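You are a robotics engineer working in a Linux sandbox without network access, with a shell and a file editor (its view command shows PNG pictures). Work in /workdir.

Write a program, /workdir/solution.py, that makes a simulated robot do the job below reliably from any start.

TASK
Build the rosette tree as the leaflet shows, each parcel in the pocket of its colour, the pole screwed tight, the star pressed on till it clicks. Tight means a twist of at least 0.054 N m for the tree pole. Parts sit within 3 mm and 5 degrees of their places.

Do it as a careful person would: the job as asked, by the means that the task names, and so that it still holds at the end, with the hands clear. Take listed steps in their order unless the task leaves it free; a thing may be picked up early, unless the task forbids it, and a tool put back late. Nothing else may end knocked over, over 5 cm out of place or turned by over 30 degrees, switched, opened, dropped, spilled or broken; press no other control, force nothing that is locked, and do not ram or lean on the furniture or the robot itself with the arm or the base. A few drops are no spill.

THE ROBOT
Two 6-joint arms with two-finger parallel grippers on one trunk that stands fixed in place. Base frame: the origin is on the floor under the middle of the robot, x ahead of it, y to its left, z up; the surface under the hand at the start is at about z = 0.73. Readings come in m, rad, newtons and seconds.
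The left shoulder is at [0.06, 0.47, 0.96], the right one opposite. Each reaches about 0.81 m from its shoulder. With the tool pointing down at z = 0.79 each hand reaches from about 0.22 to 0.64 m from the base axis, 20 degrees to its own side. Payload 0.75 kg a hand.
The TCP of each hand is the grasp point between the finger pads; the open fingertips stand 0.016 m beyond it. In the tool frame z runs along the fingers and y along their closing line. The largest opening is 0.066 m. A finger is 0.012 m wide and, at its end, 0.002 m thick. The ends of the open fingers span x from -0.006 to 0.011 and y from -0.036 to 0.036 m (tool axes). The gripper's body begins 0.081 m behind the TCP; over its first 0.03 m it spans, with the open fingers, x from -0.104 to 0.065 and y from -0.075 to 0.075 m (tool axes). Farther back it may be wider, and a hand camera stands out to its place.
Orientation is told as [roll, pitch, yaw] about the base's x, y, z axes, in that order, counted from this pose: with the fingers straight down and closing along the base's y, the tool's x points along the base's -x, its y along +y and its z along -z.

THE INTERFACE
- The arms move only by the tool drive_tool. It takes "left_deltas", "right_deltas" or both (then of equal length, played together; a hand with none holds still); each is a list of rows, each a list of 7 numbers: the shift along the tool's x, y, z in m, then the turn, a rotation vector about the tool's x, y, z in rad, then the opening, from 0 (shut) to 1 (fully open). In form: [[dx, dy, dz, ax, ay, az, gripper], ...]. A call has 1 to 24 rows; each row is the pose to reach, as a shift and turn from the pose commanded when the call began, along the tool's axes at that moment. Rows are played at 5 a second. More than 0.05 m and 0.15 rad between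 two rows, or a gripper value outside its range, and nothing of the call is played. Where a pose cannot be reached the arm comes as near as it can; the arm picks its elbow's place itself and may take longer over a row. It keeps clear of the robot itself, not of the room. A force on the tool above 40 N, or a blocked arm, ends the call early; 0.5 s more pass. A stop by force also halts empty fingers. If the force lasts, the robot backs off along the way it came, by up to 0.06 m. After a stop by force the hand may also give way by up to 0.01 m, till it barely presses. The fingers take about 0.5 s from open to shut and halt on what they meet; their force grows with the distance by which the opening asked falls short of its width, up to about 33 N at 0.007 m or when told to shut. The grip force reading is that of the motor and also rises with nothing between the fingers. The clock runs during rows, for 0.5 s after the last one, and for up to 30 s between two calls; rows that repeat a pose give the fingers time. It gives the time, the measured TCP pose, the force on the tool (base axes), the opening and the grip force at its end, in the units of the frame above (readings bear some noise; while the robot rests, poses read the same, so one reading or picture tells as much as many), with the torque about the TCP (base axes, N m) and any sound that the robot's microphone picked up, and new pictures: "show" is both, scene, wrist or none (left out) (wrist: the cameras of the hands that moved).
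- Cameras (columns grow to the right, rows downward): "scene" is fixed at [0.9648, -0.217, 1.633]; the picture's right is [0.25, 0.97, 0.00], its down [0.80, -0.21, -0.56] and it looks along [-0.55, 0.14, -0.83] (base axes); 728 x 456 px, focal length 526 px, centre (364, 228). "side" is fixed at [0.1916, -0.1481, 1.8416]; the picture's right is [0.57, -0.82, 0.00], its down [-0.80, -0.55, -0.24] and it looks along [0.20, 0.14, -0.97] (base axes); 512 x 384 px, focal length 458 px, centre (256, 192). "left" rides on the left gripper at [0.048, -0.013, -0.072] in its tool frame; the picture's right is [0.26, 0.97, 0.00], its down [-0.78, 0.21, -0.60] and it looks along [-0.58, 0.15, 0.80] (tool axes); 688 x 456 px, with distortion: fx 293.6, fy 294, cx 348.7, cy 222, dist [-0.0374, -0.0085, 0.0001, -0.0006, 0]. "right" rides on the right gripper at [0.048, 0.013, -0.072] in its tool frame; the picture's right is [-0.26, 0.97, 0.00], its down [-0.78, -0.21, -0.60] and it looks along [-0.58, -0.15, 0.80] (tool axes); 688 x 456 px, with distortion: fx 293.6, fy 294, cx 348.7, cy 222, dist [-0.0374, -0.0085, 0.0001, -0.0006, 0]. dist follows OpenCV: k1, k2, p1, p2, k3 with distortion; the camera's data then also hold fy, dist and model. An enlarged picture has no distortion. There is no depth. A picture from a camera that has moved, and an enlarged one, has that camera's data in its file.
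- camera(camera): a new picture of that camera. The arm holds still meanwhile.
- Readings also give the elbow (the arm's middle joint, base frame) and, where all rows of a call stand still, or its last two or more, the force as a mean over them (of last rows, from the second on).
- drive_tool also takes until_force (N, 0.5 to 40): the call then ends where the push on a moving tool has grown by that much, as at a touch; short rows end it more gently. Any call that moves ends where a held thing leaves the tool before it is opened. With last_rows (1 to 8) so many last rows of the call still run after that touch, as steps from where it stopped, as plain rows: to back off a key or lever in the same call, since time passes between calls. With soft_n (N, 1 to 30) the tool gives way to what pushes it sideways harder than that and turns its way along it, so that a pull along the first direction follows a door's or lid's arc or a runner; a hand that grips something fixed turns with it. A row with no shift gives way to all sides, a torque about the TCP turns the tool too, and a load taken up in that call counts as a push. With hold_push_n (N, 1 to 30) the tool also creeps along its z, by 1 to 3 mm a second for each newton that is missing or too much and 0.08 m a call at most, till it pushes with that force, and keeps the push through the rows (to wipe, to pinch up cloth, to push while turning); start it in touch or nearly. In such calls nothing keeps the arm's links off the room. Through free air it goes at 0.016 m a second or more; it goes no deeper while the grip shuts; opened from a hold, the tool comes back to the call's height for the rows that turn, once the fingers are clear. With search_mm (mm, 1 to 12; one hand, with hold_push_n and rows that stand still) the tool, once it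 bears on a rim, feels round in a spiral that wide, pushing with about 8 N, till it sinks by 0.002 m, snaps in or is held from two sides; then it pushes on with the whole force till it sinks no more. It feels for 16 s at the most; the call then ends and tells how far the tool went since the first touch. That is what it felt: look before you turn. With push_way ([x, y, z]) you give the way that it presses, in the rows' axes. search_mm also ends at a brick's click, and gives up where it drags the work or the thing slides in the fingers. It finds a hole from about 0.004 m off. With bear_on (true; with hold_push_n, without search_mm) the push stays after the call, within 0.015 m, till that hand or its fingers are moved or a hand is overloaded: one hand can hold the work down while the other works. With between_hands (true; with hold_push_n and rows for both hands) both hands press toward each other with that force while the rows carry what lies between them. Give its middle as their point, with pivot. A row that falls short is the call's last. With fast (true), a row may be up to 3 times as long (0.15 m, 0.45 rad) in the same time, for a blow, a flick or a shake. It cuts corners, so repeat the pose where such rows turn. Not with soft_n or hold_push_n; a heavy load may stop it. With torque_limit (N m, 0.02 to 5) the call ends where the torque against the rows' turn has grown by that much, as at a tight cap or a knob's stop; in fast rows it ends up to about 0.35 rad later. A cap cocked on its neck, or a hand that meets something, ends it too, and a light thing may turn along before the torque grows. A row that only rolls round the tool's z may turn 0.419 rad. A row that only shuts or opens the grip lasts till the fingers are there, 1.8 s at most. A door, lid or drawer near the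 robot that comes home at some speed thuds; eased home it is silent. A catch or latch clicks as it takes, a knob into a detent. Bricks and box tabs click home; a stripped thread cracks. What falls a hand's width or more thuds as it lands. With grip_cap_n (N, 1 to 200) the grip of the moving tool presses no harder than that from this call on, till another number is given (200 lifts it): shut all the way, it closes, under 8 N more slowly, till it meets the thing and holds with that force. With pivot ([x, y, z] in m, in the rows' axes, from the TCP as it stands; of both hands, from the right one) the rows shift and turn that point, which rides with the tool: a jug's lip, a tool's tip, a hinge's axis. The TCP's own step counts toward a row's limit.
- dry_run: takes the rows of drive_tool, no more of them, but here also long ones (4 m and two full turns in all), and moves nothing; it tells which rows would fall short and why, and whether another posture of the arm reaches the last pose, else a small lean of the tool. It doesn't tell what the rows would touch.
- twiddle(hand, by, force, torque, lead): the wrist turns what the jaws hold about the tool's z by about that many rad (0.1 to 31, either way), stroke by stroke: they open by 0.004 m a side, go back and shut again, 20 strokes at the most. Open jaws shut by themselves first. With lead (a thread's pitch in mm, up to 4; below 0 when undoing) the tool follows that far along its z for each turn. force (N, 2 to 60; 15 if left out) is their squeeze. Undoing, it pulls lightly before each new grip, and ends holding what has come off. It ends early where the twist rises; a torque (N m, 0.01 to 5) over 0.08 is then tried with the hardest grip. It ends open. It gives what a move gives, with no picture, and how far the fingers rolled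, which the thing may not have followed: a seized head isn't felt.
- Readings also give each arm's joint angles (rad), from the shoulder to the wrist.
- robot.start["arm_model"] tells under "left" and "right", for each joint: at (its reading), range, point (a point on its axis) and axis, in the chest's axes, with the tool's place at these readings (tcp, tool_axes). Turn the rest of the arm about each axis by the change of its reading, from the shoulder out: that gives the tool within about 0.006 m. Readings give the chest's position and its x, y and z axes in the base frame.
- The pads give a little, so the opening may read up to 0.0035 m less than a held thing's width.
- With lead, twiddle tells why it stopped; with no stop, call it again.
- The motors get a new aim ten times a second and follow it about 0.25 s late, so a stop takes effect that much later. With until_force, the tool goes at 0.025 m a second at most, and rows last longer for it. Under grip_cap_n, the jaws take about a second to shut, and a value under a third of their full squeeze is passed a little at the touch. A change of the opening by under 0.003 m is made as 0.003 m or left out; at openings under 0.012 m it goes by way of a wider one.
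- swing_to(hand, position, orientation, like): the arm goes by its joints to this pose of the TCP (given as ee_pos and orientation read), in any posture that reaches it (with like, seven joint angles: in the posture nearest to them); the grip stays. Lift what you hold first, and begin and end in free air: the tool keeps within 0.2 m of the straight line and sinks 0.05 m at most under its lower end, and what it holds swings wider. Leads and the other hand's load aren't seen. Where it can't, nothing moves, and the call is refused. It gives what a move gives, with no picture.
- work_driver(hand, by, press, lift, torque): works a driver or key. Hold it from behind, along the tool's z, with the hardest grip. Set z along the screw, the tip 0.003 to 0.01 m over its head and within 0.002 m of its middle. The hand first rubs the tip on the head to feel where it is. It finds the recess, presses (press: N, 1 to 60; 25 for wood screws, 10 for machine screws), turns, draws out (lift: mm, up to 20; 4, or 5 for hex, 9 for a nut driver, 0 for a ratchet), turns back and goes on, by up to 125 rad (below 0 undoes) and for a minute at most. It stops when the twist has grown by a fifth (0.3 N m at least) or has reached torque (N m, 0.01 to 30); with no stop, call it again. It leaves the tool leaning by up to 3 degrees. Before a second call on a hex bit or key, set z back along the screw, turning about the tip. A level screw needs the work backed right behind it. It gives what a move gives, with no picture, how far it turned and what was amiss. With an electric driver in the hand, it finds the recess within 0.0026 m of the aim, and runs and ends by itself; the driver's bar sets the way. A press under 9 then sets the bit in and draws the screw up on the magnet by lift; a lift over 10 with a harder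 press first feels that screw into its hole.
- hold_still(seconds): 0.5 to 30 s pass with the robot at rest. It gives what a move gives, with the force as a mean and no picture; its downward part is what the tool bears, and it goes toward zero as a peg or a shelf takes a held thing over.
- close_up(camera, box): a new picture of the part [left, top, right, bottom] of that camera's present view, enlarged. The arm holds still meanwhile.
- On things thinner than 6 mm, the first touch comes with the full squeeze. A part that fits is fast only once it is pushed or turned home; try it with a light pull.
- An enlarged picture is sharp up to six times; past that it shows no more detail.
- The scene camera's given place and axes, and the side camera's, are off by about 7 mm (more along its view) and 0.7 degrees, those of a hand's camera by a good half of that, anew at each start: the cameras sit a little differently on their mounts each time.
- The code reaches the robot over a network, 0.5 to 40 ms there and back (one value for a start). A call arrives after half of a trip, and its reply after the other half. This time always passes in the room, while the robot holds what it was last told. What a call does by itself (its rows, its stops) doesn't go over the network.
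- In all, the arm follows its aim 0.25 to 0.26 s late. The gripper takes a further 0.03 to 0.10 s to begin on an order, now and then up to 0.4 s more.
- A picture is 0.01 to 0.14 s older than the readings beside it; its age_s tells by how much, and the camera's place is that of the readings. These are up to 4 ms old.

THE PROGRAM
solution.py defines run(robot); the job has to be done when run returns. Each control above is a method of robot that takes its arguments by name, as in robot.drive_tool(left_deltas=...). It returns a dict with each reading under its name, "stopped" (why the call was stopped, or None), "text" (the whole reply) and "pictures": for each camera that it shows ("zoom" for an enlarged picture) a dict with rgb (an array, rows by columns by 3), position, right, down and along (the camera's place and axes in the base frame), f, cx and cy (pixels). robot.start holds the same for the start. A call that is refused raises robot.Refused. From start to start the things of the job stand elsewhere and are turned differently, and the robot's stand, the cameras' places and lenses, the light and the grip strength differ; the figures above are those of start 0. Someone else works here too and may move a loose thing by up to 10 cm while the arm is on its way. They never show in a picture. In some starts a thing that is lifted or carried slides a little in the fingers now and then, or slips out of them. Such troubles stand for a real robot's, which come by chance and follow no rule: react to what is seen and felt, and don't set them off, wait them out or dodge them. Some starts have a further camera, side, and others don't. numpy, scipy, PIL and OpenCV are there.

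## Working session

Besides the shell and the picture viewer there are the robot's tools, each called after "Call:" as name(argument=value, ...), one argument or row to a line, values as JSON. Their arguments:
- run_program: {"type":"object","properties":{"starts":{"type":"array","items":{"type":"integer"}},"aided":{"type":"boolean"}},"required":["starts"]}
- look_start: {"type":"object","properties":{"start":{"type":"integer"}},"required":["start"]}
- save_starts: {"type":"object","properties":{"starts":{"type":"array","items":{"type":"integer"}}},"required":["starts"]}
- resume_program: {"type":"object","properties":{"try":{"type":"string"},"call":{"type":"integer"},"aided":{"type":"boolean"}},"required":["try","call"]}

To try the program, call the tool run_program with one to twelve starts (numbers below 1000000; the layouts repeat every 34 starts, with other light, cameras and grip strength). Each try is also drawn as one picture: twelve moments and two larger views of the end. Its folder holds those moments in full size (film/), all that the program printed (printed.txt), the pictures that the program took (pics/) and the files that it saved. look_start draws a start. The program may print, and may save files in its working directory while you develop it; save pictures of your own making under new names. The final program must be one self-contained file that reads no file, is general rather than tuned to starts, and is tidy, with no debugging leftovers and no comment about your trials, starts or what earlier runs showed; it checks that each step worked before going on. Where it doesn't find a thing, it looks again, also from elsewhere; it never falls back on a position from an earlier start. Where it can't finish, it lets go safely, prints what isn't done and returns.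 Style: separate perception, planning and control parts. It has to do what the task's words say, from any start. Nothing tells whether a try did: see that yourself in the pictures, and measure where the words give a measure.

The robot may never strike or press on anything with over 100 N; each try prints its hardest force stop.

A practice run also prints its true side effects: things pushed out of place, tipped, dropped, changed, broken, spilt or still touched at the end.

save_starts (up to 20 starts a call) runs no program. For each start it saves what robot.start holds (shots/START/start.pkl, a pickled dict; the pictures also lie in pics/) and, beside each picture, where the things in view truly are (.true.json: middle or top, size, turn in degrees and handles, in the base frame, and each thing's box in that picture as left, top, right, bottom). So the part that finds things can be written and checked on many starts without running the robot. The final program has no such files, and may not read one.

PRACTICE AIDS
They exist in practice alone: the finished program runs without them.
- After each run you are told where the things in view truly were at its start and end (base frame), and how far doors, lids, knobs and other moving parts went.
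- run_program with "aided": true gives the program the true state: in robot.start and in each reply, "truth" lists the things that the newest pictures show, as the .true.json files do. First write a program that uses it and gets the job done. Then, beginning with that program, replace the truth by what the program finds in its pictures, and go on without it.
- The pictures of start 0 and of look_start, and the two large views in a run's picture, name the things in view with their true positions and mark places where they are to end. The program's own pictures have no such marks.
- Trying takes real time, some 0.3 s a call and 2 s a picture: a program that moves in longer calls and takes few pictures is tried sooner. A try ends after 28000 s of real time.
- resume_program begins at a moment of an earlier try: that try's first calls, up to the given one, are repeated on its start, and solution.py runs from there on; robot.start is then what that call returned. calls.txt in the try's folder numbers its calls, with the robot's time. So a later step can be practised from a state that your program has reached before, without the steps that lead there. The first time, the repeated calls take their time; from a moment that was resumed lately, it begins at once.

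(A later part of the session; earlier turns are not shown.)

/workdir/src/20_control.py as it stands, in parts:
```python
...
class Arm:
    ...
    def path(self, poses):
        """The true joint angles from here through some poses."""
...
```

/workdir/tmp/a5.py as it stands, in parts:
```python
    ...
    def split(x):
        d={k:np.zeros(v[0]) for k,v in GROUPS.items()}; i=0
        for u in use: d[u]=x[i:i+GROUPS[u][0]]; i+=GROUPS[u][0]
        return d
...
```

```bash
cd /workdir && grep -n "not in the hand" -B10 src/*.py | cut -c1-170 | head -40; python3 - <<'E'
import cv2,numpy as np,glob,os
rows=[]
for s,(a,b) in ((425,(0.40,0.66)),(427,(0.42,0.72))):
    F=sorted(glob.glob(f'runs/070_start{s}/pics/*.png'),key=lambda f:int(os.path.basename(f).split('_')[0]))
    F=[f for f in F[int(a*len(F)):int(b*len(F))] if 'zoom' in f][-48:]
    T=[]
    for f in F:
        z=cv2.resize(cv2.imread(f),(160,106)); cv2.putText(z,os.path.basename(f).split('_')[0],(2,12),0,0.45,(0,255,255),1); T.append(z)
    T+=[np.zeros_like(T[0])]*(48-len(T))
    rows+=[np.hstack(T[i:i+12]) for i in range(0,48,12)]
cv2.imwrite('tmp/sl.png',np.vstack(rows))
E
```

```text
src/20_control.py-134-        return True
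src/20_control.py-135-
src/20_control.py-136-    def halt(self):
src/20_control.py-137-        """Commands the place where the arm stands."""
src/20_control.py-138-        if not self.aim_at(self.q) or self.reply["stopped"]:
src/20_control.py-139-            self.aim, self.aim_joints = self.links.forward(self.motor), self.motor
src/20_control.py-140-
src/20_control.py-141-    def check_load(self):
src/20_control.py-142-        if self.part and self.width < self.part.slimmest:
src/20_control.py-143-            part, self.part = self.part, None
src/20_control.py:144:            raise Missing(f"the {part.name} is not in the hand")
```

View /workdir/tmp/sl.png

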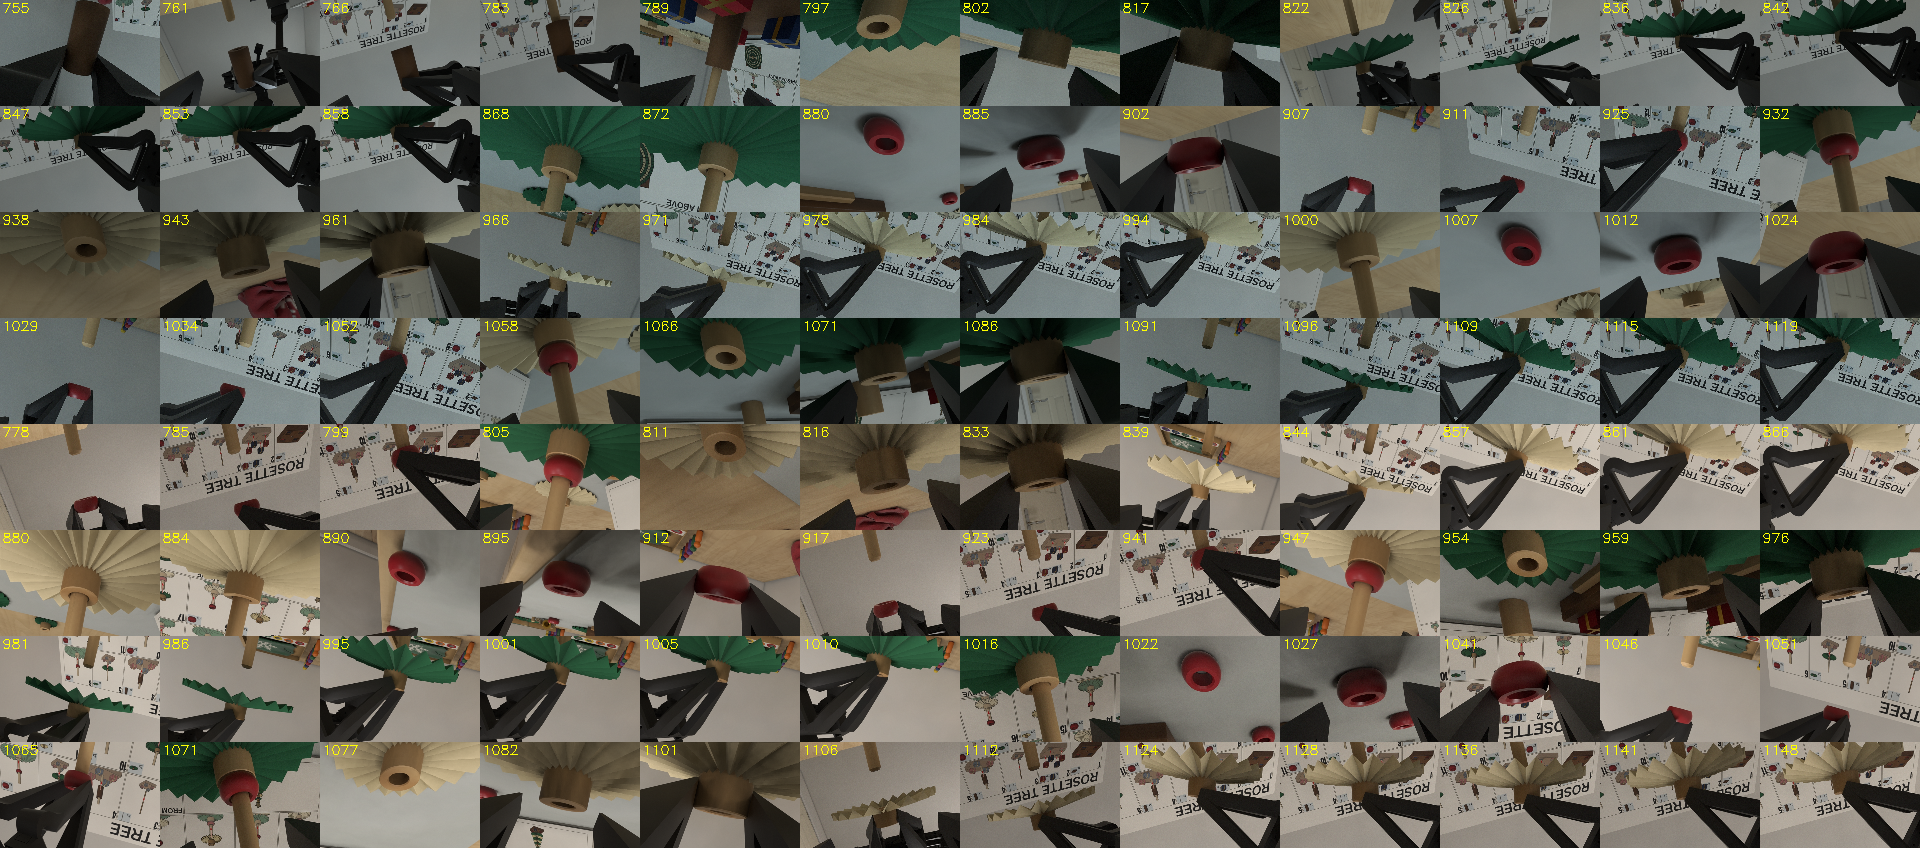

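```bash
cd /workdir && cmp solution.py runs/070_start433/solution.py && echo identical && sed -n 1,20p solution.py && grep -n -A1 "^# ====" solution.py | grep -v "====\|^--\|-$"; grep -c "" solution.py; grep -n "print(" solution.py; cat runs/070_*/printed.txt | grep Setback | sort | uniq -c | sort -rn
```

```text
identical
"""Builds the rosette tree: parcels, pole, trunk, rosettes with beads between them, and the star."""

import collections
import contextlib
import copy
import functools
import itertools
import math

import cv2
import numpy as np
from scipy.ndimage import map_coordinates, uniform_filter
from scipy.sparse.csgraph import dijkstra
from scipy.spatial.transform import Rotation

FULL_OPENING, HARDEST_GRIP = 0.066, 200
TABLE, MAT = 0.730, 0.739
TIGHT, PAD_FRICTION = 0.054, 0.38


22-# Geometry and kinematics
171-# The shapes of the parts and of the hand
368-# Control
664-# Perception: pictures and self-calibration
806-# Perception: fitting a shape's edges to pictures
947-# Perception: colours on and over the table
1138-# The parts and where they are believed to be
1449-# Perception: finding things
1661-# Perception: measuring things from close by
1818-# Planning: free room and routes
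1948-# Planning: where to look from
2022-# Planning: which hand takes and puts a part, and how
2247-# Control: getting about, looking, taking and letting go
2455-# Control: building the tree
2913
2673:        print(f"The pole is screwed in with about {twist:.3f} N m{', which may not be tight' * bool(twist < TIGHT)}.")
2892:                print(f"Setback: {new}.")
2913:    print(f"Not done ({trouble}); not in place: {', '.join(left)}" if left else "The tree is built.")
      2 Setback: the red parcel does not go into its pocket.
      2 Setback: the red bead has shifted.
      2 Setback: the pole's stud does not go into the base.
      2 Setback: the blue parcel does not lie as it was seen.
      2 Setback: the blue parcel does not go into its pocket.
      1 Setback: the red bead does not lie as it was seen.
      1 Setback: the left arm cannot swing there.
      1 Setback: the huge cream rosette is not in the hand.
      1 Setback: the giant green rosette is not in the hand.
      1 Setback: the fingers do not get round the red parcel.
```

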